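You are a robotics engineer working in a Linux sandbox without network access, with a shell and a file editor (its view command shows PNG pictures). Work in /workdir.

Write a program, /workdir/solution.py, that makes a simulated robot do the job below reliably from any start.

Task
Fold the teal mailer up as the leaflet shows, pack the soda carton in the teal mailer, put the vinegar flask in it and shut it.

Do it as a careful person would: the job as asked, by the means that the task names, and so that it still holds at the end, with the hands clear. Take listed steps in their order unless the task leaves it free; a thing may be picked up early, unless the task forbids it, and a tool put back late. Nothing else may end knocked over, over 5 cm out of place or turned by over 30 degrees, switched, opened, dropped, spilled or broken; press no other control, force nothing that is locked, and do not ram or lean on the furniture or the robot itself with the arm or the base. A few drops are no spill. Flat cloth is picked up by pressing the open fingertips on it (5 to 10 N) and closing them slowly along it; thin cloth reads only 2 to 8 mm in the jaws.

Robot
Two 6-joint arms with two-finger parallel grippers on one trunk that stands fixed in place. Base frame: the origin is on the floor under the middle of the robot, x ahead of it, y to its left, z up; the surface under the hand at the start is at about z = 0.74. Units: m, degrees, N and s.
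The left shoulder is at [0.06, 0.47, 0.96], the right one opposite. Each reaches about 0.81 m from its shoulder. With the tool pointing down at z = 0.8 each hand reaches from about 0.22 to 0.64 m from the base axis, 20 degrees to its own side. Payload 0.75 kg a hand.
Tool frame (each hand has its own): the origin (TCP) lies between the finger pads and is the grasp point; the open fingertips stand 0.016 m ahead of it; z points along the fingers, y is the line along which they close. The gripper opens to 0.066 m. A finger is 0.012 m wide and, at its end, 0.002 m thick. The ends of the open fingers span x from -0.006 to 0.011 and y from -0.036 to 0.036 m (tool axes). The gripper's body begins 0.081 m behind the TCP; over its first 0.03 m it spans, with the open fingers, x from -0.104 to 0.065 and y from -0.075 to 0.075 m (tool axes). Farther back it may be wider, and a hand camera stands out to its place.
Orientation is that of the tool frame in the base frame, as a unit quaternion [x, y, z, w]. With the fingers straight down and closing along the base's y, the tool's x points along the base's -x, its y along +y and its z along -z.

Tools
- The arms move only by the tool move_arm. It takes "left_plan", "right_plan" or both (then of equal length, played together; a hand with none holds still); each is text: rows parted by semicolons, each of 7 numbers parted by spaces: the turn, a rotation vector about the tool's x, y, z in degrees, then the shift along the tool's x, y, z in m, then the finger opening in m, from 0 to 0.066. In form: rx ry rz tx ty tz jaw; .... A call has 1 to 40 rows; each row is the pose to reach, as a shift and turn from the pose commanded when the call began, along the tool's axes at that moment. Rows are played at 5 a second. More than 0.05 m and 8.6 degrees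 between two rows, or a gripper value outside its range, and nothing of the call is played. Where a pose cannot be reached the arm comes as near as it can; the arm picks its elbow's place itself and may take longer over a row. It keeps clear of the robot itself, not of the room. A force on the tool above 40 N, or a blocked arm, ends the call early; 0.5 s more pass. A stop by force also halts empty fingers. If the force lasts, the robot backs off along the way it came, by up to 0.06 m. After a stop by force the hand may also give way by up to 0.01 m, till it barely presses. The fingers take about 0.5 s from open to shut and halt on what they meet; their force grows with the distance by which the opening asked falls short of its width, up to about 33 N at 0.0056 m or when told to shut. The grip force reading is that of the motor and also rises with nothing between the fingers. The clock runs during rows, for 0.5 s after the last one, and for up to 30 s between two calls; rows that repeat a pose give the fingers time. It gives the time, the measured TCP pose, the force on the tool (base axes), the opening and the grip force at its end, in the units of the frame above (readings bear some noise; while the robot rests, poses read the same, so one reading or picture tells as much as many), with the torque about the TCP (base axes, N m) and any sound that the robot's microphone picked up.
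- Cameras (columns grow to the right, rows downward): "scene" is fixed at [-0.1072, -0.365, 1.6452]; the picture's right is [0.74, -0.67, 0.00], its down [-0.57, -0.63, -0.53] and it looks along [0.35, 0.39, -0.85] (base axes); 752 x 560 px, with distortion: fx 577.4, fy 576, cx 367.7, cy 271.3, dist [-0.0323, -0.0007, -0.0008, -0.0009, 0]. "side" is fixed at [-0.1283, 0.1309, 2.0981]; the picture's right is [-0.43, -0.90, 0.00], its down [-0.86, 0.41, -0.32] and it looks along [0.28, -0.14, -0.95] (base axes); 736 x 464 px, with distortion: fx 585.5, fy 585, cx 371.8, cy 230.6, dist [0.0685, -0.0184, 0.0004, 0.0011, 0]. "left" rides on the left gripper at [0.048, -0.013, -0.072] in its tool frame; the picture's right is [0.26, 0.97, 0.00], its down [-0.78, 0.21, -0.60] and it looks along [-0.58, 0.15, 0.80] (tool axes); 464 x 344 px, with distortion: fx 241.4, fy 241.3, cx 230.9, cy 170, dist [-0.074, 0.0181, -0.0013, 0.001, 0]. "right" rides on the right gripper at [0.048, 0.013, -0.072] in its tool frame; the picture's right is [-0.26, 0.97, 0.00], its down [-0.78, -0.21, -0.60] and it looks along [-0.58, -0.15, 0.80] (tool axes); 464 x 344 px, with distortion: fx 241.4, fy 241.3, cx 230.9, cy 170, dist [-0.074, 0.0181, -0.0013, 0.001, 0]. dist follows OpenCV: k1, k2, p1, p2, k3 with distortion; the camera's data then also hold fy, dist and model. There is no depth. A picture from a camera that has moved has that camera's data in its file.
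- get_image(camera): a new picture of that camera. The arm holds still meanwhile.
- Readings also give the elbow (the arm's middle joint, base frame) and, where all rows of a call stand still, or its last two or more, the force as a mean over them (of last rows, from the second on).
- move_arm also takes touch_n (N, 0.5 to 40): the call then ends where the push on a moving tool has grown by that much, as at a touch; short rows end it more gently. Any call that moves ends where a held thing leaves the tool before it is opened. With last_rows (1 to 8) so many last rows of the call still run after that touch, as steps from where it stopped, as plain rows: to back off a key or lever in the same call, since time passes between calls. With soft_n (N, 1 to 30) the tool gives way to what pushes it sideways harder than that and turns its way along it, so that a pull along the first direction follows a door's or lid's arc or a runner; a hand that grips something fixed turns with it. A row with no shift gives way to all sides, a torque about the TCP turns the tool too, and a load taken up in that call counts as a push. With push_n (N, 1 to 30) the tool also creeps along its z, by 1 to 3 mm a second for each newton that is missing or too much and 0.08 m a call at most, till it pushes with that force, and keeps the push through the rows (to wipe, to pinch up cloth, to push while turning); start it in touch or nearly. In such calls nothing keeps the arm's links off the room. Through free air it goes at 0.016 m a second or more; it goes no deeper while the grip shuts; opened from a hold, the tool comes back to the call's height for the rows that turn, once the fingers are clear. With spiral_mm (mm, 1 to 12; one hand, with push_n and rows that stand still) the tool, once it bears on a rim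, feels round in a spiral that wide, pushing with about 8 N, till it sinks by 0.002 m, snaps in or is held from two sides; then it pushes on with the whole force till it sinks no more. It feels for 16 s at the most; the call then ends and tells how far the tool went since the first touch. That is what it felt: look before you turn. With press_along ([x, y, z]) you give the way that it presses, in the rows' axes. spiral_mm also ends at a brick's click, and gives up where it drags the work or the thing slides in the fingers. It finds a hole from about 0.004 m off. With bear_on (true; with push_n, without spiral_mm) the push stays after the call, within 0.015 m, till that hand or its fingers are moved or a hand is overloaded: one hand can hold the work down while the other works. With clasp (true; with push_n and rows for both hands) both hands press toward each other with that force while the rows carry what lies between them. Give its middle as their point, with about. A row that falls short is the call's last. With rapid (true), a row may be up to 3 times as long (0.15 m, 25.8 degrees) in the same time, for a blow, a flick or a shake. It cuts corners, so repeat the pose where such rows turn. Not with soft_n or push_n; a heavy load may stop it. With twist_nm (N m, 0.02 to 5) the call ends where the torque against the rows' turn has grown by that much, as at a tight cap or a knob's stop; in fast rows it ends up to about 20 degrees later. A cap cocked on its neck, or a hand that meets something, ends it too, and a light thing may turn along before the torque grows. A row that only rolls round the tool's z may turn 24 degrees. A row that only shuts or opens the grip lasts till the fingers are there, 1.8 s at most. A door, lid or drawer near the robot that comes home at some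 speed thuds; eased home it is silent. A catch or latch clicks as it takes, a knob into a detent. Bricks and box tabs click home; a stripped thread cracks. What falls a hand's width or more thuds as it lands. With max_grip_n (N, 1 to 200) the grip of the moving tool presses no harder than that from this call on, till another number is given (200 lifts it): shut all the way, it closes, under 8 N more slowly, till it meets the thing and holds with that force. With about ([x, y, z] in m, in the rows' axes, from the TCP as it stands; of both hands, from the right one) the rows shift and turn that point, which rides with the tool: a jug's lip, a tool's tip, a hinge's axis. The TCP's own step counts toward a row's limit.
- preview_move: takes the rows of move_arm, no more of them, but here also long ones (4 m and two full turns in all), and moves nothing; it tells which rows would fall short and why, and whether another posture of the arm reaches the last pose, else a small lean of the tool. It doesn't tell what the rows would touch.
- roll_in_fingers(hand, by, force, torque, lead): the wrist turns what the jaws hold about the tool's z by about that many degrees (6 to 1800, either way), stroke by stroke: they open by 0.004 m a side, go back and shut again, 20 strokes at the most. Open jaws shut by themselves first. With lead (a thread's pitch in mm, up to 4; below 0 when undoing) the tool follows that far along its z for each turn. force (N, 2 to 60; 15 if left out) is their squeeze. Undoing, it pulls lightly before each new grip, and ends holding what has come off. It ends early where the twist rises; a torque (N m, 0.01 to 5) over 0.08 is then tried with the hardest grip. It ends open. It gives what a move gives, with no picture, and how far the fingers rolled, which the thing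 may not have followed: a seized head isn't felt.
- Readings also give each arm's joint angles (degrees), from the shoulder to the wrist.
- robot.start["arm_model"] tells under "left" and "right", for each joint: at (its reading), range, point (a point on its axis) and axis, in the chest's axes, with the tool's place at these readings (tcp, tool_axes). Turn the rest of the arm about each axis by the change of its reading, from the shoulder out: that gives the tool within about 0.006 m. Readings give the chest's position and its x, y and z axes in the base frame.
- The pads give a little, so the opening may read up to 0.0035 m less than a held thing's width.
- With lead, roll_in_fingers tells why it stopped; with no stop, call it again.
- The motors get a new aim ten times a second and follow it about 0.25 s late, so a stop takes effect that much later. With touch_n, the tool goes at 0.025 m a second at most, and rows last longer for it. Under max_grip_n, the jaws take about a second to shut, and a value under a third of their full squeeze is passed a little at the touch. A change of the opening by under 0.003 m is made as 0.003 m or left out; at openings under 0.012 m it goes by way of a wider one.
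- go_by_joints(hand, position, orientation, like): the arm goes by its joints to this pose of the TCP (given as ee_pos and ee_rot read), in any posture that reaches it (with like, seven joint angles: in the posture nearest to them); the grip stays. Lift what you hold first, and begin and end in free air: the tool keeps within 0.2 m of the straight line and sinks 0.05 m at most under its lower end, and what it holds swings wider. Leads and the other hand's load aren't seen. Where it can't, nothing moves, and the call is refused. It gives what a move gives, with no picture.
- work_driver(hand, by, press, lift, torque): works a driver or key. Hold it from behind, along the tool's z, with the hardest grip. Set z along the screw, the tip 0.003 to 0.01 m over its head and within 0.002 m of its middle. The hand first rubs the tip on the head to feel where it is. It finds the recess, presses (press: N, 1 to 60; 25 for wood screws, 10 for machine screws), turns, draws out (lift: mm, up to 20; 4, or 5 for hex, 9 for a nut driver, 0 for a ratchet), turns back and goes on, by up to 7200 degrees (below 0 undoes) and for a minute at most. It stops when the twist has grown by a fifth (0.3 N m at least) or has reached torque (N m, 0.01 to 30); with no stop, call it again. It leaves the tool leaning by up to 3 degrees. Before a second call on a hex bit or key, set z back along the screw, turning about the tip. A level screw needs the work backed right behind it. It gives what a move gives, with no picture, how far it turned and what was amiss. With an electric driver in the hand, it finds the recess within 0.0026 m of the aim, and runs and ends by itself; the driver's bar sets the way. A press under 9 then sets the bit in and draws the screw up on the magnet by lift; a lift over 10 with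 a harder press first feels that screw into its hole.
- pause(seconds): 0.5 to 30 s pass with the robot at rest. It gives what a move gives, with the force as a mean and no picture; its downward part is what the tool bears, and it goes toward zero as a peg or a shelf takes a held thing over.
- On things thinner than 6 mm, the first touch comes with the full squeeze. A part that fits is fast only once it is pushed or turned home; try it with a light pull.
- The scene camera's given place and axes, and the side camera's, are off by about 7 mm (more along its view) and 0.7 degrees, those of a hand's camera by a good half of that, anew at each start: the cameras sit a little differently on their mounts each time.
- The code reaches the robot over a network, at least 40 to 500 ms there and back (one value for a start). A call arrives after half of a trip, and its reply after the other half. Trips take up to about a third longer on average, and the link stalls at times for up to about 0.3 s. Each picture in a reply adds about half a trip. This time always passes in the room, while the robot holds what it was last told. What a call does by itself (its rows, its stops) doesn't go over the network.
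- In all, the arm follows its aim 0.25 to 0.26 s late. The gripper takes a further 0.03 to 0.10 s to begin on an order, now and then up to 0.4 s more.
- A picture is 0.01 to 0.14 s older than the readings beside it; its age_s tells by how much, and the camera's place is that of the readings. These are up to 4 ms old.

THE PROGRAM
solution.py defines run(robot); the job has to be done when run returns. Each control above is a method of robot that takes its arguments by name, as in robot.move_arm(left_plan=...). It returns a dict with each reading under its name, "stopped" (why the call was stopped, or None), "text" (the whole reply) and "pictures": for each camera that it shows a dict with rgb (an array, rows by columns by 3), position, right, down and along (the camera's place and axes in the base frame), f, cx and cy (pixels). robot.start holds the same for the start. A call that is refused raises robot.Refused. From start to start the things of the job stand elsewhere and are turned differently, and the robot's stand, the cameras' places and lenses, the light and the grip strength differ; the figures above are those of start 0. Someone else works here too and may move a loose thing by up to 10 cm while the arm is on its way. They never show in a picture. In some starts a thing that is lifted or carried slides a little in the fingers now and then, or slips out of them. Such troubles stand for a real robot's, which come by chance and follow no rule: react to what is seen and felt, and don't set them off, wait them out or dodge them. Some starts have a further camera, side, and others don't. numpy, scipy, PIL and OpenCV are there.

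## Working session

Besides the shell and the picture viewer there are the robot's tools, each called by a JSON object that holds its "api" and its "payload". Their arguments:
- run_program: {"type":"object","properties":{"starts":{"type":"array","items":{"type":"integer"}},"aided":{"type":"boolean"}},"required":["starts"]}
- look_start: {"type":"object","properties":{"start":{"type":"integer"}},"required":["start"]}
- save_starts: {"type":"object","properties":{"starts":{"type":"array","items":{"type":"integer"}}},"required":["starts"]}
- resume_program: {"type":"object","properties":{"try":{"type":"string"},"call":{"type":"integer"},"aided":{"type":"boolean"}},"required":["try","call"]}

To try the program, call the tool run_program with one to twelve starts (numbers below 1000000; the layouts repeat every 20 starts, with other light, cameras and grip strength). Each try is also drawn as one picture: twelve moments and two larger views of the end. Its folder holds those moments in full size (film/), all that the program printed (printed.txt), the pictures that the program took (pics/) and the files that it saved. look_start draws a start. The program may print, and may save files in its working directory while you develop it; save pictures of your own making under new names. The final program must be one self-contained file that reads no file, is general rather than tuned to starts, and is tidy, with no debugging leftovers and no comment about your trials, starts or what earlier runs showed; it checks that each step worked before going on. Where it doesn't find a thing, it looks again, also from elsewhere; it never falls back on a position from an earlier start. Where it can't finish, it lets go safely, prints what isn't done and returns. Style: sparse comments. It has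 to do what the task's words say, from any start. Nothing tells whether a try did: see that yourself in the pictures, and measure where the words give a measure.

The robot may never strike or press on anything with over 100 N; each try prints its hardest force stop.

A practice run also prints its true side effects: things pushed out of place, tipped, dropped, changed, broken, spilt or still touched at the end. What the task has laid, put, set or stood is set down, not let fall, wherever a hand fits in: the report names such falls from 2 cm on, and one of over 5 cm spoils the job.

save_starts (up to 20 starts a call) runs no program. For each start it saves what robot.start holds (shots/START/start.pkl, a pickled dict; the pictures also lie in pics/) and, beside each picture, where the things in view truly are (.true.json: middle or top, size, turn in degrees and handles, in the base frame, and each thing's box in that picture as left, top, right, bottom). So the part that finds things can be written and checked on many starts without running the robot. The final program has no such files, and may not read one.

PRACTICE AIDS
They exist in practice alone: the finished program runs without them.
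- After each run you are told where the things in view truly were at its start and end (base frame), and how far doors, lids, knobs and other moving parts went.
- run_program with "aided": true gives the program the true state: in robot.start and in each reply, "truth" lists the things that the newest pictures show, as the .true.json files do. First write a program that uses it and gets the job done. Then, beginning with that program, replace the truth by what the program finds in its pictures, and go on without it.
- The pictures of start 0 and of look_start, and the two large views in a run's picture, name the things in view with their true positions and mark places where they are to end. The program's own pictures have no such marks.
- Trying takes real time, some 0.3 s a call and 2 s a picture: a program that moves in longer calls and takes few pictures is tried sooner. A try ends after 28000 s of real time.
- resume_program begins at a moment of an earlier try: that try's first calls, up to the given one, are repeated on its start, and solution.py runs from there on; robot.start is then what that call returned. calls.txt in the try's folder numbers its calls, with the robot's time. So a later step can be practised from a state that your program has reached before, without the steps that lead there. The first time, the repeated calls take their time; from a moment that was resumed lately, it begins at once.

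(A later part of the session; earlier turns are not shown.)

```bash
cd /workdir; ls; ls dev; wc -l dev/*.py
```

```text
__pycache__
dev
pics
runs
shots
solution.py
start0
cal6.pkl
cal9.pkl
calfit.py
calmodel.py
check.py
devlib.py
dry.py
dry.sh
ex.py
extra.py
fric.py
head.py
job.py
kin_check.py
lib0.py
log.sh
mk.sh
model.py
mont.py
mosaic.py
motion.py
old
outline0.py
steps.py
stiff.py
stiff2.py
tt.py
vis0.py
vision.py
vt.py
x.sh
   52 dev/calfit.py
   33 dev/calmodel.py
   71 dev/check.py
  111 dev/devlib.py
   60 dev/dry.py
   25 dev/ex.py
    6 dev/extra.py
   29 dev/fric.py
   14 dev/head.py
  258 dev/job.py
   12 dev/kin_check.py
   98 dev/lib0.py
   95 dev/model.py
   20 dev/mont.py
   29 dev/mosaic.py
  249 dev/motion.py
   41 dev/outline0.py
  262 dev/steps.py
   16 dev/stiff.py
   18 dev/stiff2.py
   14 dev/tt.py
   27 dev/vis0.py
  261 dev/vision.py
   32 dev/vt.py
 1833 total
```

```bash
cd /workdir; cat dev/motion.py dev/model.py
```

```text
import math
import re
from contextlib import suppress
from functools import partial

import cv2
import numpy as np
from scipy.ndimage import map_coordinates
from scipy.spatial.transform import Rotation

X, Y, Z = np.eye(3)
SIDES = {'left': 1, 'right': -1}
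OPEN = 0.066
TIP = np.array([0.0025, 0.0, 0.016])
LINKS = np.array([[0, 0, 0], [0, 0, 0], [0.0596, 0, 0.3], [0, 0, 0.2], [0, 0, 0.1], [0, 0, 0.1998]])
LIMITS = np.radians([[-175, 175], [-104, 70], [13, 178], [-175, 175], [-105, 126], [-175, 175]])
STIFFNESS = np.array([72.0, 230.0, 220.0, 55.0, 110.0, 10.0])
FRICTION = np.radians([0.25, 0.22, 0.20, 0.08, 0.08, 0.28])
FRICTION_PER_LOAD = np.radians([0.0, 0.068, 0.07, 0.0, 0.0, 0.0])
SAG_PER_LOAD = np.radians([0.0, 0.15, 0.14, 1.3, 0.5, 0.0])


def unit(v):
    v = np.asarray(v, float)
    return v / np.linalg.norm(v)


def mm(*values):
    return np.array(values, float) / 1000


def polar(radius, degrees):
    return radius * math.cos(math.radians(degrees)), radius * math.sin(math.radians(degrees))


def rotvec(v):
    return cv2.Rodrigues(np.asarray(v, float))[0]


def turn(axis, degrees):
    return rotvec(unit(axis) * math.radians(degrees))


def vector_of(R):
    return Rotation.from_matrix(R).as_rotvec()


def frame(z, y):
    """Tool axes with the fingers along z, closing as nearly as may be along y."""
    z = unit(z)
    y = unit(y - z * np.dot(y, z))
    return np.column_stack([np.cross(y, z), y, z])


def upright(facing, lean=(0, 0)):
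    """Tool axes with the fingers down and the camera at that bearing, then with the wrist leant toward x and y."""
    return rotvec(np.radians([-lean[1], lean[0], 0.0])) @ turn(Z, facing) @ np.diag([1.0, -1.0, -1.0])


def forward(side, q):
    """TCP, tool axes, joint points and joint axes at the joint angles q."""
    R, p = np.eye(3), np.array([0.06, 0.47 * side, 0.96])
    points, axes = [], []
    for link, axis, angle in zip(LINKS, (-side * Z, Y, Y, -side * Z, Y, -side * Z), q):
        p = p + R @ link
        points.append(p)
        axes.append(R @ axis)
        R = R @ rotvec(axis * angle)
    return p, R, np.array(points), np.array(axes)


def inverse(side, p, R):
    """Joint angles for a tool pose, or None if it is too far away."""
    w = p - LINKS[5, 2] * R[:, 2] - [0.06, 0.47 * side, 0.96]
    upper, fore, crook = math.hypot(0.0596, 0.3), 0.3, math.atan2(0.0596, 0.3)
    cosine = (w @ w - upper ** 2 - fore ** 2) / (2 * upper * fore)
    if abs(cosine) > 1:
        return None
    bend, yaw = math.acos(cosine), math.atan2(w[1], w[0])
    shoulder = (math.atan2(math.hypot(w[0], w[1]), w[2]) - crook
                - math.atan2(fore * math.sin(bend), upper + fore * cosine))
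    M = (rotvec(Z * yaw) @ rotvec(Y * (shoulder + bend + crook))).T @ R
    return np.array([-side * yaw, shoulder, bend + crook, -side * math.atan2(M[1, 2], M[0, 2]),
                     math.acos(np.clip(M[2, 2], -1, 1)), -side * math.atan2(M[2, 1], -M[2, 0])])


def torques(side, q, point, force):
    _, _, points, axes = forward(side, q)
    return np.einsum('ij,ij->i', axes, np.cross(point - points, force))


def own_weight(side, q):
    p, R, points, _ = forward(side, q)
    masses = (0.81, points[2], 2), (0.56, points[4], 3), (0.84, p + R @ mm(-15, 0, -90), 6)
    return sum(torques(side, q, at, -9.81 * mass * Z) * (np.arange(6) < joints) for mass, at, joints in masses)


def camera_pose(picture):
    axes = np.column_stack([picture['right'], picture['down'], picture['along']])
    return np.array(picture['position']), Rotation.from_matrix(axes).as_matrix()


class Failed(Exception):
    pass


class Aim:
    """Where a hand is meant to be: the point midway between its fingertips, its axes, opening and push."""

    def __init__(self, p, R, jaw=0.0, force=(0, 0, 0)):
        self.p, self.R, self.jaw, self.force = np.array(p, float), R, jaw, np.array(force, float)

    def but(self, **changes):
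        return Aim(**{**vars(self), **changes})

    def shifted(self, by):
        return self.but(p=self.p + by, force=(0, 0, 0))

    def toward(self, other, part):
        mix = lambda a, b: a + (b - a) * part
        R = self.R @ rotvec(vector_of(self.R.T @ other.R) * part)
        return Aim(mix(self.p, other.p), R, mix(self.jaw, other.jaw), mix(self.force, other.force))


class Arm:
    """One arm, with its joints' zero errors, sag and friction allowed for."""

    def __init__(self, name, reading):
        self.name, self.side = name, SIDES[name]
        self.zero, self.mount, self.trim, self.drag = np.zeros((4, 6))
        self.read(reading)
        R, (p, axes) = Rotation.from_quat(reading[name + '_ee_rot']).as_matrix(), camera_pose(reading['pictures'][name])
        self.camera = R.T @ (p - reading[name + '_ee_pos']), R.T @ axes
        self.adopt()

    def read(self, reading):
        self.q = np.radians(np.delete(reading[self.name + '_joint angles'], 2))
        self.width = reading[self.name + '_gripper_width']

    def halt(self):
        self.commanded = self.q - SAG_PER_LOAD * own_weight(self.side, self.q)

    def adopt(self):
        self.halt()
        self.wanted = self.q.copy()
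        self.sense = np.zeros(6)
        self.aim = Aim(*self.tip(), self.width)

    def learn(self):
        """At rest in free air, what the joints fall short by corrects the allowance for sag and friction."""
        short = 0.3 * np.clip(self.wanted - self.q, -0.01, 0.01)
        self.trim = np.clip(self.trim + short, -0.02, 0.02)
        self.drag = np.clip(self.drag + 0.5 * short * self.sense, -FRICTION, 0.006)

    def tip(self):
        p, R = forward(self.side, self.q + self.zero)[:2]
        return p + R @ TIP, R

    def joints_for(self, aim):
        q = inverse(self.side, aim.p - aim.R @ TIP, aim.R)
        return None if q is None else q - self.zero

    def swing(self, start, end):
        """Aims from start to end with every joint turning evenly, so that the wrist never winds up."""
        a, b = self.joints_for(start), self.joints_for(end)
        if a is None or b is None:
            raise Failed(f'the {self.name} hand cannot reach {end.p.round(3)}')
        way = []
        for part in np.linspace(0, 1, 2 + int(np.abs(b - a).max() / 0.35))[1:]:
            p, R = forward(self.side, a + (b - a) * part + self.zero)[:2]
            way.append(start.toward(end, part).but(R=R))
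        return way

    def over(self, aim, height):
        """A way to the aim that crosses at the given height."""
        up, across = (a.shifted(Z * max(0.0, height - a.p[2])) for a in (self.aim, aim))
        return [up, *self.swing(up, across), aim]

    def rows(self, aims):
        p0, R0 = forward(self.side, self.commanded)[:2]
        rows = []
        for aim in aims:
            q = self.joints_for(aim)
            if q is None:
                raise Failed(f'the {self.name} hand cannot reach {aim.p.round(3)}')
            self.sense = np.clip(self.sense + (q - self.wanted) / math.radians(0.15), -1, 1)
            weight, push = own_weight(self.side, q), torques(self.side, q, aim.p, aim.force)
            friction = FRICTION + self.drag + FRICTION_PER_LOAD * np.abs(weight - push)
            self.wanted, self.aim = q, aim
            self.commanded = q + self.trim - SAG_PER_LOAD * weight + friction * self.sense + push / STIFFNESS
            if np.any(self.commanded < LIMITS[:, 0] + 0.01) or np.any(self.commanded > LIMITS[:, 1] - 0.01):
                raise Failed(f'the {self.name} hand cannot reach {aim.p.round(3)} {np.degrees(self.commanded).round()}')
            p, R = forward(self.side, self.commanded)[:2]
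            row = [*np.degrees(vector_of(R0.T @ R)), *(R0.T @ (p - p0)), min(max(aim.jaw, 0.0), OPEN)]
            rows.append(' '.join(f'{value:.5f}' for value in row))
        return '; '.join(rows)


class Rig:
    def __init__(self, robot):
        self.robot = robot
        self.arms = {name: Arm(name, robot.start) for name in SIDES}
        self.left, self.right = self.arms['left'], self.arms['right']
        self.left.other, self.right.other = self.right, self.left
        self.reply, self.clicks = robot.start, 0

    def take(self, reply):
        self.reply = reply
        self.clicks += str(reply.get('heard')).count('click')
        for arm in self.arms.values():
            arm.read(reply)

    def wait(self, seconds):
        self.take(self.robot.pause(seconds=seconds))

    def picture(self, arm):
        reply = self.robot.get_image(camera=arm.name)
        self.clicks += str(reply.get('heard')).count('click')
        return reply['pictures'][arm.name]

    def move(self, ways, speed=0.15, spin=35.0, yielding=False, **options):
        """Plays each arm's list of aims; both arms reach their n-th aims together."""
        ways = {arm: [arm.aim] + list(way) for arm, way in ways.items()}
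        legs = max(len(way) for way in ways.values())
        plans = {arm: [] for arm in ways}
        for k in range(1, legs):
            ends = {arm: (way[min(k - 1, len(way) - 1)], way[min(k, len(way) - 1)]) for arm, way in ways.items()}
            count = max(1, *(math.ceil(5 * max(np.linalg.norm(b.p - a.p) / speed,
                                               math.degrees(np.linalg.norm(vector_of(a.R.T @ b.R))) / spin,
                                               np.linalg.norm(b.force - a.force) / 15.0) - 1e-6)
                             for a, b in ends.values()))
            for arm, (a, b) in ends.items():
                plans[arm] += [a.toward(b, (i + 1) / count) for i in range(count)]
        while any(plans.values()):
            rows = {arm.name + '_plan': arm.rows(plan[:40]) for arm, plan in plans.items()}
            try:
                self.take(self.robot.move_arm(**rows, **options))
            except self.robot.Refused as refusal:
                raise Failed(f'a move was refused: {refusal}') from refusal
            why, done = self.reply['stopped'] or next((key for key in self.reply if 'out of reach' in key), None), 40
            if why:
                for arm in self.arms.values():
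                    arm.halt()
                if not (yielding and 'left the tool' in why):
                    raise Failed(f'a move ended early: {why}')
                count = len(next(iter(plans.values())))
                done = min(int(re.search(r'row (\d+)|$', why).group(1) or 40), count - 1)
                plans = {arm: plans.get(arm, [arm.aim] * count) for arm in self.arms.values()}
            plans = {arm: plan[done:] for arm, plan in plans.items()}


def mirrored(half):
    return half + [(x, -y) for x, y in half[::-1]]


def blank():
    """The mailer's panels in mm, as it lies flat: parent, a point of the crease, its axis and the outline."""
    panels = {
        'base': (None, (56.5, 0), Y, mirrored([(-56.5, 93), (56.5, 93)])),
        'front': ('base', (-56.5, 0), Y, mirrored([(-115, 91.5), (-56.5, 91.5)])),
        'back': ('base', (56.5, 0), -Y, mirrored([(56.5, 91.5), (115, 91.5)])),
        'lid': ('back', (115, 0), -Y, mirrored([(115, 84), (225.5, 84)])),
        'tuck': ('lid', (225.5, 0), -Y, mirrored([(225.5, 78), (260, 78), (273, 72), (278.5, 60)])),
    }
    sides = {
        'front ear': ('front', 90, [(-60, 90), (-113, 90), (-111, 118), (-98, 142.5), (-64, 142.5), (-60, 138.5)]),
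        'back ear': ('back', 90, [(60, 90), (60, 138.5), (64, 142.5), (98, 142.5), (111, 118), (113, 90)]),
        'wing': ('lid', 82, [(117.5, 82), (121.5, 96), (130, 108), (146, 121.5), (165, 132.5), (200.5, 132.5), (218.5, 82)]),
        'outer': ('base', 93, [(-57.5, 93), (-57.5, 152), (57.5, 152), (57.5, 93)]),
        'top': ('outer', 152, [(-54, 152), (-54, 159), (54, 159), (54, 152)]),
        'inner': ('top', 159, [(-54, 159), (-50, 216), (50, 216), (54, 159)]),
    }
    for side in (1, -1):
        for name, (parent, y, outline) in sides.items():
            panels[name, side] = ((parent, side) if parent in sides else parent, (0, side * y), side * X,
                                  [(x, side * y) for x, y in outline[::side]])
    return {name: (parent, mm(*point, 0), axis, np.array([mm(x, y, 0) for x, y in outline]))
            for name, (parent, point, axis, outline) in panels.items()}


CARD = 0.003
PANELS = blank()


class Mailer:
    """Where the mailer lies and how far each crease is folded, in degrees."""

    def __init__(self, p, yaw=0.0):
        self.p, self.yaw = np.array(p, float), yaw
        self.angles = dict.fromkeys(PANELS, 0.0)

    @property
    def R(self):
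        return turn(Z, self.yaw)

    def at(self, x, y, z):
        """A place given in mm from the middle of the base's underside."""
        return self.p + self.R @ mm(x, y, z)

    def frames(self):
        frames = {}
        for name, (parent, point, axis, _) in PANELS.items():
            R, p = frames[parent] if parent else (self.R, self.p + Z * CARD / 2)
            fold = turn(axis, self.angles[name])
            frames[name] = R @ fold, p + R @ (point - fold @ point)
        return frames

    def aim(self, place, facing, lean=(0, 0), jaw=0.0, force=(0, 0, 0)):
        """A hand pose in the mailer's axes: the camera's side faces that bearing, the wrist leans by so many degrees."""
        return Aim(self.at(*place), self.R @ upright(facing, lean), jaw / 1000, self.R @ np.array(force, float))

    def folded(self, angles):
        other = Mailer(self.p, self.yaw)
        other.angles = {**self.angles, **angles}
        return other

    def carried(self, aim, panel, other):
        """The aim of a hand that holds the panel, once the mailer has become the other."""
        (R0, p0), (R1, p1) = self.frames()[panel], other.frames()[panel]
        return aim.but(p=p1 + R1 @ R0.T @ (aim.p - p0), R=R1 @ R0.T @ aim.R)


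def corners(x, y, z):
    return np.array([(a, b, c) for a in x for b in y for c in z]) / 1000


class Item:
    """A thing to pack, as solids of one colour each; the first colour is the one that gives it away."""

    def __init__(self, name, width, height, parts):
        self.name, self.width, self.height, self.parts = name, width, height, parts
        self.p, self.yaw = None, 0.0

    def solids(self, p, yaw):
        return [p + part @ turn(Z, yaw).T for part in self.parts.values()]


def carton():
    return Item('soda carton', 55, 30, {'yellow': corners((-45, 45), (-27.5, 27.5), (0, 30))})


def flask():
    body = np.vstack([corners((-48, 30), (-20, 20), (3, 21)), corners((-45, 27), (-23, 23), (3, 21))])
    return Item('vinegar flask', 46, 24, {'green': corners((32, 48), (-8, 8), (6, 18)), 'white': body})
```

```bash
cd /workdir; cat dev/vision.py
```

```text
def slabs():
    """Each panel as bounding planes (normal, offset, whether teal), and points along its edges with their direction."""
    planes, rims = np.zeros((len(PANELS), 10, 5)), []
    for k, (name, (_, _, _, outline)) in enumerate(PANELS.items()):
        creases = [(point, axis) for other, (parent, point, axis, _) in PANELS.items() if name in (other, parent)]
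        planes[k], planes[k, 1] = (*Z, CARD / 2, 1), (*-Z, CARD / 2, 1)
        for i, (a, b) in enumerate(zip(outline, np.roll(outline, -1, 0))):
            along, length = unit(b - a), np.linalg.norm(b - a)
            out = np.cross(along, Z) * np.sign(np.cross(along, Z) @ (a - outline.mean(0)))
            creased = any(np.abs(np.cross([a - point, b - point], axis)).max() < 1e-6 for point, axis in creases)
            planes[k, i + 2] = *out, out @ a, creased
            rims += [(k, *(a + along * s + Z * z), *along)
                     for s in np.arange(0.003, length - 0.002, 0.004) for z in (-CARD / 2, CARD / 2)]
    rims = np.array(rims)
    return planes, rims[:, 0].astype(int), rims[:, 1:4], rims[:, 4:]


PLANES, RIM_PANEL, RIM_POINT, RIM_ALONG = slabs()


def hand_parts(arm):
    """The corners of the fingers, their rail and the cameras, where the hand now is."""
    p, R = arm.tip()
    finger = np.vstack([corners((-4, 5), (0, 2), (0,)), corners((-18, 23), (0, 24), (-68, -90))]) + Y * arm.width / 2
    body = corners((-36, 20), (-75, 75), (-91, -121)), corners((-113, 63), (-30, 30), (-80, -216))
    return [p + part @ R.T for part in (finger, finger * (1, -1, 1), *body)]


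def stacked(box):
    return (np.array(part) for part in zip(*box.frames().values()))


def rim_points(box):
    R, p = stacked(box)
    return np.einsum('nij,nj->ni', R[RIM_PANEL], RIM_POINT) + p[RIM_PANEL]


class View:
    """A picture from a hand's camera, freed of distortion."""

    def __init__(self, arm, picture):
        self.arm = arm
        self.K = np.array([[picture['f'], 0, picture['cx']], [0, picture.get('fy', picture['f']), picture['cy']], [0, 0, 1]])
        self.rgb = cv2.undistort(np.float32(picture['rgb']), self.K, np.array(picture.get('dist', np.zeros(5))))
        red, green, blue = cv2.split(cv2.GaussianBlur(self.rgb, (0, 0), 0.6))
        self.tint = green + blue - 2 * red
        self.teal = self.tint / (red + green + blue + 20)
        self.hidden = np.zeros(red.shape, np.uint8)
        p, axes = camera_pose(picture)
        R = axes @ arm.camera[1].T
        self.q = inverse(arm.side, p - R @ arm.camera[0], R)
        self.place()

    def place(self):
        arm = self.arm
        p, R = forward(arm.side, self.q + arm.zero)[:2]
        self.p, self.R = p + R @ (arm.camera[0] + arm.mount[:3]), R @ rotvec(arm.mount[3:]) @ arm.camera[1]

    def pixels(self, points):
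        seen = (points - self.p) @ self.R
        return (seen[..., :2] / np.maximum(seen[..., 2:], 0.005)) * self.K.diagonal()[:2] + self.K[:2, 2]

    def cover(self, solids, shrink=1):
        """The pixels that convex solids, given by their corners, take up."""
        mask = np.zeros(self.hidden[::shrink, ::shrink].shape, np.uint8)
        for solid in solids:
            cv2.fillConvexPoly(mask, cv2.convexHull(np.int32(np.rint(self.pixels(solid) / shrink))), 1)
        return mask

    def hide(self, solids, margin):
        self.hidden = cv2.dilate(self.cover(solids), cv2.getStructuringElement(cv2.MORPH_ELLIPSE, (2 * margin + 1,) * 2))
        self.evidence = cv2.blur(np.clip((self.teal - 0.19) / 0.05, -1, 1) * (1 - self.hidden), (3, 3))[::2, ::2]

    def cast(self, box, points):
        """How far beyond each point its sight line meets the mailer, and whether on a teal face."""
        R, p = stacked(box)
        normals = np.einsum('kij,knj->kni', R, PLANES[..., :3])
        room = PLANES[..., 3] + np.einsum('kni,ki->kn', normals, p - self.p)
        distance = np.linalg.norm(points - self.p, axis=1)
        rays = (points - self.p) / distance[:, None]
        nearest, teal = np.full(len(points), np.inf), np.zeros(len(points), bool)
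        for k in range(len(PLANES)):
            slope = normals[k] @ rays.T + 1e-12
            reach = room[k, :, None] / slope
            entries = np.where(slope < 0, reach, 0)
            entry = entries.max(0)
            hit = (entry < np.where(slope > 0, reach, np.inf).min(0)) & (entry < nearest)
            nearest[hit], teal[hit] = entry[hit], PLANES[k, entries[:, hit].argmax(0), 4]
        return nearest - distance, teal

    def borders(self, box, which=None):
        """The rim points at which teal should end in this picture, their pixels, and the way out of the teal."""
        which = np.arange(len(RIM_PANEL)) if which is None else which
        points = rim_points(box)[which]
        free = sample(self.hidden, self.pixels(points), 1) == 0
        which, points = which[free], points[free]
        along = np.einsum('nij,nj->ni', next(stacked(box))[RIM_PANEL[which]], RIM_ALONG[which])
        across = np.cross(along, points - self.p)
        across *= 0.0012 / np.linalg.norm(across, axis=1, keepdims=True)
        beyond, teal = (part.reshape(5, -1) for part in self.cast(box, np.vstack([points + k * across for k in (-2, -0.1, 0.1, 1, -1)])))
        forth = teal[0] & teal[1] & ~teal[2] & ~teal[3]
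        back = teal[2] & teal[3] & ~teal[1] & ~teal[4]
        keep = (forth | back) & (beyond[1:3].min(0) > -0.002)
        at = self.pixels(points[keep])
        out = (self.pixels(points[keep] + along[keep] * 0.001) - at)[:, ::-1] * (1, -1)
        outward = self.pixels((points + np.where(forth, 1, -1)[:, None] * across)[keep]) - at
        out *= (np.sign((out * outward).sum(1)) / np.linalg.norm(out, axis=1))[:, None]
        return which[keep], at, out

    def match(self, box, span):
        """For the borders, where teal does end within so many pixels."""
        which, at, out = self.borders(box)
        steps = np.arange(-span - 1.25, span + 1.3, 0.25)
        line = at[:, None] + steps[:, None] * out[:, None]
        teal, tint, hidden = sample(self.teal, line), sample(self.tint, line), sample(self.hidden, line, 1)
        valid = (teal[:, :-10] > 0.17) & (teal[:, :-10] - teal[:, 10:] > 0.07) & (hidden[:, 10:] == 0)
        drop = (tint[:, 2:-8] - tint[:, 8:-2]) * valid * (1 - 0.5 * (steps[5:-5] / (span + 3)) ** 2)
        found = drop.max(1) > 0
        return which[found], line[np.arange(len(at)), drop.argmax(1) + 5][found], out[found]

    def misses(self, points, match):
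        which, at, out = match
        return ((self.pixels(points[which]) - at) * out).sum(1)


def sample(image, pixels, outside=0):
    return map_coordinates(image, [pixels[..., 1], pixels[..., 0]], order=1, cval=outside)


def settle(residuals, x, sigma, scale, rounds=3):
    """Robust Gauss-Newton steps on x, which is held near zero by its spreads. Also gives the spreads that remain."""
    for _ in range(rounds):
        r = residuals(x)
        J = np.column_stack([(residuals(x + step) - r) * 100 for step in np.diag(sigma / 100)])
        weight = 0.3 / (scale ** 2 + r ** 2)
        H = J.T @ (J * weight[:, None]) + np.eye(len(x))
        x = x - sigma * np.linalg.solve(H, J.T @ (weight * r) + x / sigma)
    residuals(x)
    return x, sigma * np.sqrt(np.linalg.inv(H).diagonal())


def climb(score, x, steps, rounds=3):
    """The best x nearby, by ever smaller steps along each of its axes."""
    x, best = np.array(x, float), score(x)
    for k in range(rounds):
        moves, better = np.vstack([np.diag(steps), -np.diag(steps)]) / 2 ** k, True
        while better:
            better = False
            for move in moves:
                while (value := score(x + move)) > best:
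                    x, best, better = x + move, value, True
    return x


def overlap(views, box):
    """How much more teal than anything else the mailer would cover in these pictures."""
    faces = [PANELS[name][3] @ R.T + p for name, (R, p) in box.frames().items()]
    return sum(float((view.evidence * view.cover(faces, 2)).sum()) for view in views)


def varied(box, x, names=()):
    other = box.folded({name: box.angles[name] + change for name, change in zip(names, x[3:])})
    other.p[:2] += x[:2]
    other.yaw += x[2]
    return other


def search(views, box, reach=0.13):
    """The mailer, folded as it is, where it best covers the teal in the pictures."""
    score = lambda x: overlap(views, varied(box, x))
    shifts = np.arange(-reach, reach + 0.001, 0.026)
    places = sorted(((x, y, yaw) for x in shifts for y in shifts for yaw in (-25, 0, 25)), key=score)
    return varied(box, max((climb(score, x, (0.012, 0.012, 6)) for x in places[-5:]), key=score))


def refine(views, box, doubts, spans=(12, 7, 4, 2.5)):
    """The mailer with its place and its doubtful creases fitted to the edges in the pictures."""
    names = list(doubts)
    x, sigma = np.zeros(3 + len(names)), np.array([0.02, 0.02, 10, *doubts.values()])
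    for span in spans:
        matches = [view.match(varied(box, x, names), span) for view in views]

        def residuals(x):
            points = rim_points(varied(box, x, names))
            return np.concatenate([view.misses(points, match) for view, match in zip(views, matches)])

        x, spread = settle(residuals, x, sigma, span / 4)
    fitted = varied(box, x, names)
    fitted.spread = dict(zip(['x', 'y', 'yaw', *names], spread))
    return fitted


def agreement(views, box, panels=PANELS):
    """How many border points of these panels should show, and the share of them that do."""
    mine, points = np.array([name in panels for name in PANELS])[RIM_PANEL], rim_points(box)
    due = sum(mine[view.borders(box)[0]].sum() for view in views)
    matches = [view.match(box, 3) for view in views]
    shown = sum((mine[match[0]] & (np.abs(view.misses(points, match)) < 2)).sum() for view, match in zip(views, matches))
    return due, shown / max(due, 1)


def merit(views, box):
    due, share = agreement(views, box)
    return due * (share - 0.5) + overlap(views, box) / 20


def track(views, box, doubts, unsure):
    """The mailer as the pictures show it. Each unsure crease is tried from several angles."""
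    doubts = {**doubts, **dict.fromkeys(unsure, 15.0)}
    best = lambda guesses: max((refine(views, guess, doubts) for guess in guesses), key=lambda fit: merit(views, fit))
    fit = best([box, varied(box, climb(lambda x: overlap(views, varied(box, x)), np.zeros(3), (0.008, 0.008, 4)))])
    for lost in (False, True):
        if lost and agreement(views, fit)[1] > 0.75:
            break
        if lost:
            fit = best([fit, search(views, box)])
        for name, angles in unsure.items():
            fit = best([fit, *(fit.folded({name: angle}) for angle in angles)])
    return fit


def flat_match(view, box):
    """The edges of the flat blank in a picture whose camera's place is only roughly known."""
    box = varied(box, climb(lambda x: overlap([view], varied(box, x)), np.zeros(3), (0.016, 0.016, 4)))
    points, p, R, x = rim_points(box), view.p, view.R, np.zeros(6)
    for span in (20, 14, 9, 6, 4):
        match = view.match(box, span)

        def residuals(x):
            view.p, view.R = box.p + rotvec(x[3:]) @ (p - box.p) + x[:3], rotvec(x[3:]) @ R
            return view.misses(points, match)

        x = settle(residuals, x, np.repeat([0.015, 0.06], 3), span / 4)[0]
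    return view.match(box, 3)


def calibrate(views, box):
    """Fits the joints' zero errors, the cameras' mounts and the flat blank's place to pictures of it."""
    arms = list(dict.fromkeys(view.arm for view in views))
    sigma = np.concatenate([[0.05, 0.05, 10, 0.01], *[np.repeat([0.03, 0.004, 0.007], [6, 3, 3])] * len(arms)])
    x, matches = np.zeros(len(sigma)), [flat_match(view, box) for view in views]

    def placed(x):
        for arm, errors in zip(arms, x[4:].reshape(-1, 2, 6)):
            arm.zero, arm.mount = errors
        for view in views:
            view.place()
        return Mailer(box.p + x[[0, 1, 3]], box.yaw + x[2])

    def residuals(x):
        points = rim_points(placed(x))
        return np.concatenate([view.misses(points, match) for view, match in zip(views, matches)])

    for scale, span in ((20, None), (3, 8), (1.5, 3), (0.8, None)):
        x, spread = settle(residuals, x, sigma, scale)
        matches = [view.match(placed(x), span) for view in views] if span else matches
    box = placed(x)
    box.spread = spread
    return box
```

```bash
cd /workdir; cat dev/steps.py
```

```text
def require(condition, trouble):
    if not condition:
        raise Failed(trouble)


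class Folder:
    """The hand movements that fold the mailer. Places are in mm, given for the left hand and mirrored for the right."""

    def __init__(self, rig, box):
        self.rig, self.box = rig, box

    def aim(self, arm, place, facing, lean=(0, 0), jaw=0.0, force=(0, 0, 0)):
        mirror = np.array([1, arm.side, 1])
        return self.box.aim(mirror * place, arm.side * facing, mirror[:2] * lean, jaw, mirror * force)

    def go(self, arm, *aims, **options):
        self.rig.move({arm: aims}, **options)

    def reach(self, arm, aim, height=80):
        self.go(arm, *arm.over(aim, self.box.at(0, 0, height)[2]))
        arm.learn()

    def grip(self, arm, width, force=200):
        self.go(arm, arm.aim.but(jaw=0), max_grip_n=force)
        require(-2.4 < arm.width * 1000 - width < 4, f'the {arm.name} hand missed its hold')

    def take(self, arm, grip, width=3, back=45, height=80):
        self.reach(arm, grip.shifted(-grip.R[:, 2] * back / 1000), height)
        self.go(arm, grip, speed=0.06)
        self.grip(arm, width)

    def bear(self, arm, newtons):
        self.go(arm, arm.aim.but(force=-newtons * Z), yielding=True)

    def let_go(self, arm, jaw=0.0, back=40):
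        loose = arm.aim.shifted(0)
        self.go(arm, loose, loose.but(jaw=jaw / 1000), loose.but(jaw=jaw / 1000), max_grip_n=200, yielding=True)
        self.go(arm, arm.aim.shifted(-loose.R[:, 2] * back / 1000), speed=0.08)
        arm.learn()

    def pin(self, arm, x, y, lean=(0, 30), facing=180, jaw=0.0, newtons=18):
        down = self.aim(arm, (x, y, 3), facing, lean, jaw)
        self.reach(arm, down.shifted(mm(0, 0, 15)))
        self.go(arm, down, down.but(force=-newtons * Z), speed=0.03)

    def pry(self, arm):
        """Presses a pad against the back ear's edge and lifts it by friction, so that its crease takes a set."""
        def aim(degrees, push=0.0, press=0.0, gap=0.0):
            (y, z), against = polar(53, degrees), np.array([0, *polar(1, 0.7 * degrees)])
            pad = self.aim(arm, (78, 90 + y + gap, z), 180, (0, 8), 45, -push * against - press * Z)
            return pad.but(p=pad.p + pad.R[:, 1] * np.sign(pad.R[2, 1]) * pad.jaw / 2)

        first = max(0.0, self.box.angles['back ear', arm.side] - 3)
        press = 2 if first < 2 else 0
        self.reach(arm, aim(first, gap=9).shifted(mm(0, 0, 15)))
        self.go(arm, aim(first, gap=9), aim(first, 0, press, gap=9), aim(first, 0, press), *[aim(first, 8.5, press)] * 2, speed=0.03)
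        self.go(arm, *(aim(degrees, 7) for degrees in np.linspace(first + 10, 65, 5)), speed=0.035)
        self.box.angles['back ear', arm.side] = 31
        self.go(arm, aim(65), aim(65, gap=12).shifted(mm(0, 0, 20)), speed=0.06)

    def back_ear(self, arm):
        def aim(degrees, radius):
            y, z = polar(radius, degrees)
            return self.aim(arm, (82, 90 + y, 1.5 + z), 180, (0, 30))

        self.reach(arm, aim(30, 78))
        self.box.angles['back ear', arm.side] = 170
        self.go(arm, aim(3, 62), *(aim(degrees, 38) for degrees in np.linspace(6, 166, 9)), speed=0.06)
        self.box.angles['back ear', arm.side] = 88
        self.go(arm, aim(135, 40), aim(100, 42), aim(60, 50), aim(55, 80), speed=0.08)

    def crank(self, arm, panel, angles, place=None):
        """Brings the mailer to these crease angles, and squarely to the place, by the panel that the hand holds."""
        box, way = self.box, []
        start = box.folded({})
        for part in np.linspace(0, 1, 2 + int(max(abs(angles[key] - start.angles[key]) for key in angles) / 12))[1:]:
            box.angles.update({key: start.angles[key] * (1 - part) + angles[key] * part for key in angles})
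            if place is not None:
                box.p[:2], box.yaw = start.p[:2] + (place - start.p[:2]) * part, start.yaw * (1 - part)
            way.append(start.carried(arm.aim, panel, box))
        self.go(arm, *way, speed=0.06, yielding=True)
        require(arm.width > 0.0006, f'the mailer slipped from the {arm.name} hand')

    def take_back(self, arm):
        ear = 'back ear', arm.side
        square = self.box.folded({ear: 90, 'back': 0})
        self.take(arm, square.carried(self.aim(arm, (82, 90, 24), 180, (18, 0), 30), ear, self.box))

    def take_front(self, arm):
        upright = self.box.folded({'base': 0, 'front': 90})
        tilt = self.box.angles['base'] - 8
        held = self.box.folded({'base': tilt, 'back': tilt, 'front': 60 - tilt})
        grip = upright.carried(self.aim(arm, (-56.5, 45, 31.5), 90, jaw=66), 'front', held)
        self.reach(arm, grip.shifted(-grip.R[:, 2] * 0.05), 130)
        self.go(arm, grip, speed=0.06)
        self.box.angles.update(held.angles)
        self.go(arm, grip.but(jaw=0.03), grip.but(jaw=0.015), grip.but(jaw=0), grip.but(jaw=0), yielding=True)
        require(arm.width > 0.0006, f'the {arm.name} hand missed the front wall')

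    def front_wall(self, arm):
        def aim(degrees, radius, push=0.0):
            x, z = polar(1, degrees)
            return self.aim(arm, (-56.5 - radius * x, 64, 1.5 + radius * z), 15, (-4, 13), 0, (push * z, 0, push * x))

        self.reach(arm, aim(45, 85))
        self.go(arm, aim(25, 60), aim(45, 47), aim(70, 44), aim(95, 44, 3), speed=0.05)
        self.box.angles['front'] = 145
        self.go(arm, aim(120, 45, 5), aim(138, 46, 9), speed=0.05)
        self.rig.wait(8)
        self.box.angles.update({'front': 87, ('front ear', 1): -10, ('front ear', -1): -10})
        self.go(arm, aim(110, 50), aim(60, 55), aim(60, 80), speed=0.08)

    def front_ear(self, arm):
        """One finger stays outside the wall while the other sweeps the ear round, till both squeeze it flat."""
        def aim(degrees, jaw, z=30):
            x, y = np.array([-61, 64]) + polar(jaw / 2, degrees)
            return self.aim(arm, (x, y, z), 90 + degrees, (-degrees / 25, 22), jaw)

        self.reach(arm, aim(95, 66).shifted(self.box.R @ mm(-25, 0, 0)))
        self.go(arm, aim(90, 66), aim(70, 64), aim(50, 55), speed=0.05, yielding=True)
        self.go(arm, aim(30, 46), aim(12, 36), aim(0, 28), speed=0.05, yielding=True)
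        self.box.angles['front ear', arm.side] = 168
        self.go(arm, aim(0, 18), aim(0, 9), aim(0, 9), speed=0.05, yielding=True)
        self.box.angles['front ear', arm.side] = 90
        self.go(arm, aim(0, 28), aim(25, 46), aim(45, 62), aim(45, 62, 75), speed=0.06, yielding=True)

    def heel_over(self, arm):
        """Tips the mailer by its front wall onto a side flap and back, which leaves that flap raised."""
        upright = self.box.folded({'front': 90})
        self.take(arm, upright.carried(self.aim(arm, (-56.5, 45, 28), 90, jaw=30), 'front', self.box))
        level, crease = arm.aim, self.box.at(0, 93 * arm.side, 1.5)

        def aim(degrees):
            R = turn(self.box.R[:, 0], -arm.side * degrees)
            return level.but(p=crease + R @ (level.p - crease), R=R @ level.R, force=-2 * Z)

        self.go(arm, *map(aim, (10, 21, 32, 44)), speed=0.06)
        self.go(arm, *map(aim, (32, 21, 10)), level, speed=0.06)
        self.box.angles['outer', arm.side] = 16
        self.let_go(arm, 30, 45)

    def hold_back(self, arm):
        """Stands the back wall up by its ear and keeps the mailer pressed down by it."""
        ear, box = ('back ear', arm.side), self.box
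        held, first = box.folded({ear: 90, 'back': 87}), box.folded({ear: 80})
        self.take(arm, held.carried(self.aim(arm, (26, 90, 16), 0, (-30, 0), 40), ear, first), back=50)
        box.angles.update(first.angles)
        self.crank(arm, ear, {ear: 90, 'back': 87})
        self.bear(arm, 12)

    def at_wall(self, arm, y, z, lean=0, jaw=0.0, facing=0):
        """A pose at the side wall, by the inner fingertip's place."""
        across, down = polar(jaw / 2, lean)
        return self.aim(arm, (-12, y + across, z - down), facing, (-4, lean), jaw)

    def side_wall(self, arm):
        """Sweeps the side flap up, then rolls it over the ears and down between the jaws."""
        aim = partial(self.at_wall, arm)

        def arc(radius, degrees, lean, facing):
            y, z = polar(radius, degrees)
            return aim(93 + y, 1.5 + z, lean, 0, facing)

        def expect(*angles):
            self.box.angles.update({(name, arm.side): angle for name, angle in zip(('outer', 'top', 'inner'), angles)})

        self.reach(arm, aim(228, 12, 35, 0, 75))
        self.go(arm, aim(212, 9, 38, 0, 75), speed=0.06)
        expect(88, 8, 8)
        self.go(arm, arc(112, 12, 38, 72), arc(105, 26, 38, 65), arc(102, 42, 35, 50),
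                arc(100, 60, 30, 30), arc(100, 78, 22, 12), arc(98, 96, 15, 0), speed=0.05)
        expect(90, 98, 10)
        self.go(arm, aim(70, 91, 15, 15), aim(61, 79, 15, 50), aim(58, 64, 15, 54), aim(61, 48, 12, 43), aim(64, 35, 8, 35),
                speed=0.04, yielding=True)
        self.rig.wait(6)
        expect(90, 98, 60)
        self.go(arm, aim(68, 22, 3, 30), aim(70, 12, 0, 27), speed=0.04, yielding=True)
        expect(90, 81, 98)

    def seat(self, arm):
        """A hard pinch brings the tabs over their slots; a light one, drawn down the wall, lets them drop in."""
        aim = partial(self.at_wall, arm)
        self.go(arm, aim(76, 12, 0, 19), aim(84, 12, 0, 11), aim(89.5, 12), aim(89.5, 12), speed=0.04, yielding=True)
        down = arm.aim.but(force=-10 * Z)
        self.go(arm, down, *[down.but(jaw=arm.width + 0.0002)] * 6, yielding=True)
        self.let_go(arm, 24, 65)

    def press_wall(self, arm):
        down = self.aim(arm, (0, 86, 63), 90, (-8, 0), 40)
        self.reach(arm, down.shifted(mm(0, 0, 12)))
        self.go(arm, down, down.but(force=-15 * Z), speed=0.03)
        self.let_go(arm, 40, 20)

    def hold_side(self, arm):
        self.take(arm, self.aim(arm, (-15, 89.5, 35), 0, (-8, 0), 36), 10, 40)
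        self.bear(arm, 6)

    def lean_lid(self, arm):
        def aim(degrees):
            z, x = polar(75, degrees)
            return self.aim(arm, (51 + x, 50, 60 + z), 0, (-35, 0))

        self.reach(arm, aim(-20))
        self.box.angles['lid'] = -36
        self.go(arm, aim(0), aim(18), aim(36), speed=0.06)
        self.box.angles['lid'] = -9
        self.go(arm, aim(-20))

    def hold_tuck(self, arm):
        upright = self.box.folded({'back': 90, 'lid': 0, 'tuck': 0})
        self.take(arm, upright.carried(self.aim(arm, (56.5, 45, 190), 90, (0, 27), 44), 'tuck', self.box), 3, 50, 200)

    def wing(self, arm):
        """One finger stays behind the lid while the other sweeps the wing round and flat against it."""
        upright = self.box.folded({'back': 90, 'lid': 0})

        def aim(degrees, radius, push=0.0, behind=8):
            y, x = polar(1, degrees)
            jaw = max(0.0, radius * x + behind)
            place = 56.5 - radius * x + jaw / 2, 82 + radius * y, 124
            return upright.carried(self.aim(arm, place, 270, (0, 56), jaw, (-push * y, -push * x, 0)), 'lid', self.box)

        self.reach(arm, aim(-15, 80), 120)
        self.go(arm, aim(-30, 48), aim(0, 40, 3), aim(25, 42, 3), aim(50, 42, 2.5), aim(75, 40, 2), aim(100, 37, 2), speed=0.05)
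        self.box.angles['wing', arm.side] = 170
        self.go(arm, aim(125, 34, 1.5, 3), aim(150, 32, 1, 2), *[aim(168, 30, 0, 2)] * 8, speed=0.05, yielding=True)
        self.box.angles['wing', arm.side] = 96
        self.go(arm, aim(140, 34), aim(105, 34), aim(70, 42), aim(35, 70), speed=0.08, yielding=True)

    def steady(self, arm):
        """Both fingertips bear on top of a side wall, clear of the lid's way."""
        down = self.aim(arm, (-5, 87, 64), 270, (0, 45), 60)
        self.reach(arm, down.shifted(mm(0, 15 * arm.side, 15)), 100)
        self.go(arm, down.shifted(mm(0, 0, 6)), down, down.but(force=-18 * Z), speed=0.03)

    def tuck_in(self, arm):
        """Astride the lid's ridge, one fingertip steers the tuck flap inside the front wall; the other presses the lid home."""
        def astride(lid, tuck, lean=0, push=0.0):
            ridge = np.add((56.5, 60), polar(110.5, 90 + lid))
            front = ridge + polar(38, 90 + lid + tuck) + polar(1.5, lid + tuck)
            across, out = np.array(polar(1, -lean)), np.array(polar(1, lid))
            jaw = np.clip(((ridge - front) @ out + 2.5) / (across @ out), 46, 66)
            x, z = front + across * jaw / 2
            return self.aim(arm, (x, 0, z + 1.4), 90, (lean, 20), jaw, (push * out[1], 0, -push * out[0]))

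        def on_lid(radius, lid, push):
            z, x = polar(radius, lid)
            return self.aim(arm, (28 - x, 0, 54 + z), 90, (-18, 20), 60, -push * Z)

        angles = self.box.angles
        first = astride(angles['lid'] + angles['back'] - 90, angles['tuck'])
        self.reach(arm, first.shifted(mm(0, 0, 25)), 225)
        angles.update(lid=65, tuck=109)
        self.go(arm, first, astride(0, 70, 0, 2), astride(10, 82, 0, 3), astride(25, 88, 0, 3.5), astride(38, 96, 0, 3.5),
                astride(47, 109, -4, 3.3), astride(54, 111, -10, 3.2), astride(60, 111, -15, 3), astride(66, 108, -18, 2.5),
                speed=0.03, yielding=True)
        angles.update(lid=91, tuck=88)
        self.go(arm, on_lid(72, 69, 2), on_lid(85, 76, 3), on_lid(88, 84, 3), on_lid(88, 90, 3), on_lid(88, 91, 8), speed=0.03)
        self.rig.wait(6)
        self.let_go(arm, 60, 50)
```

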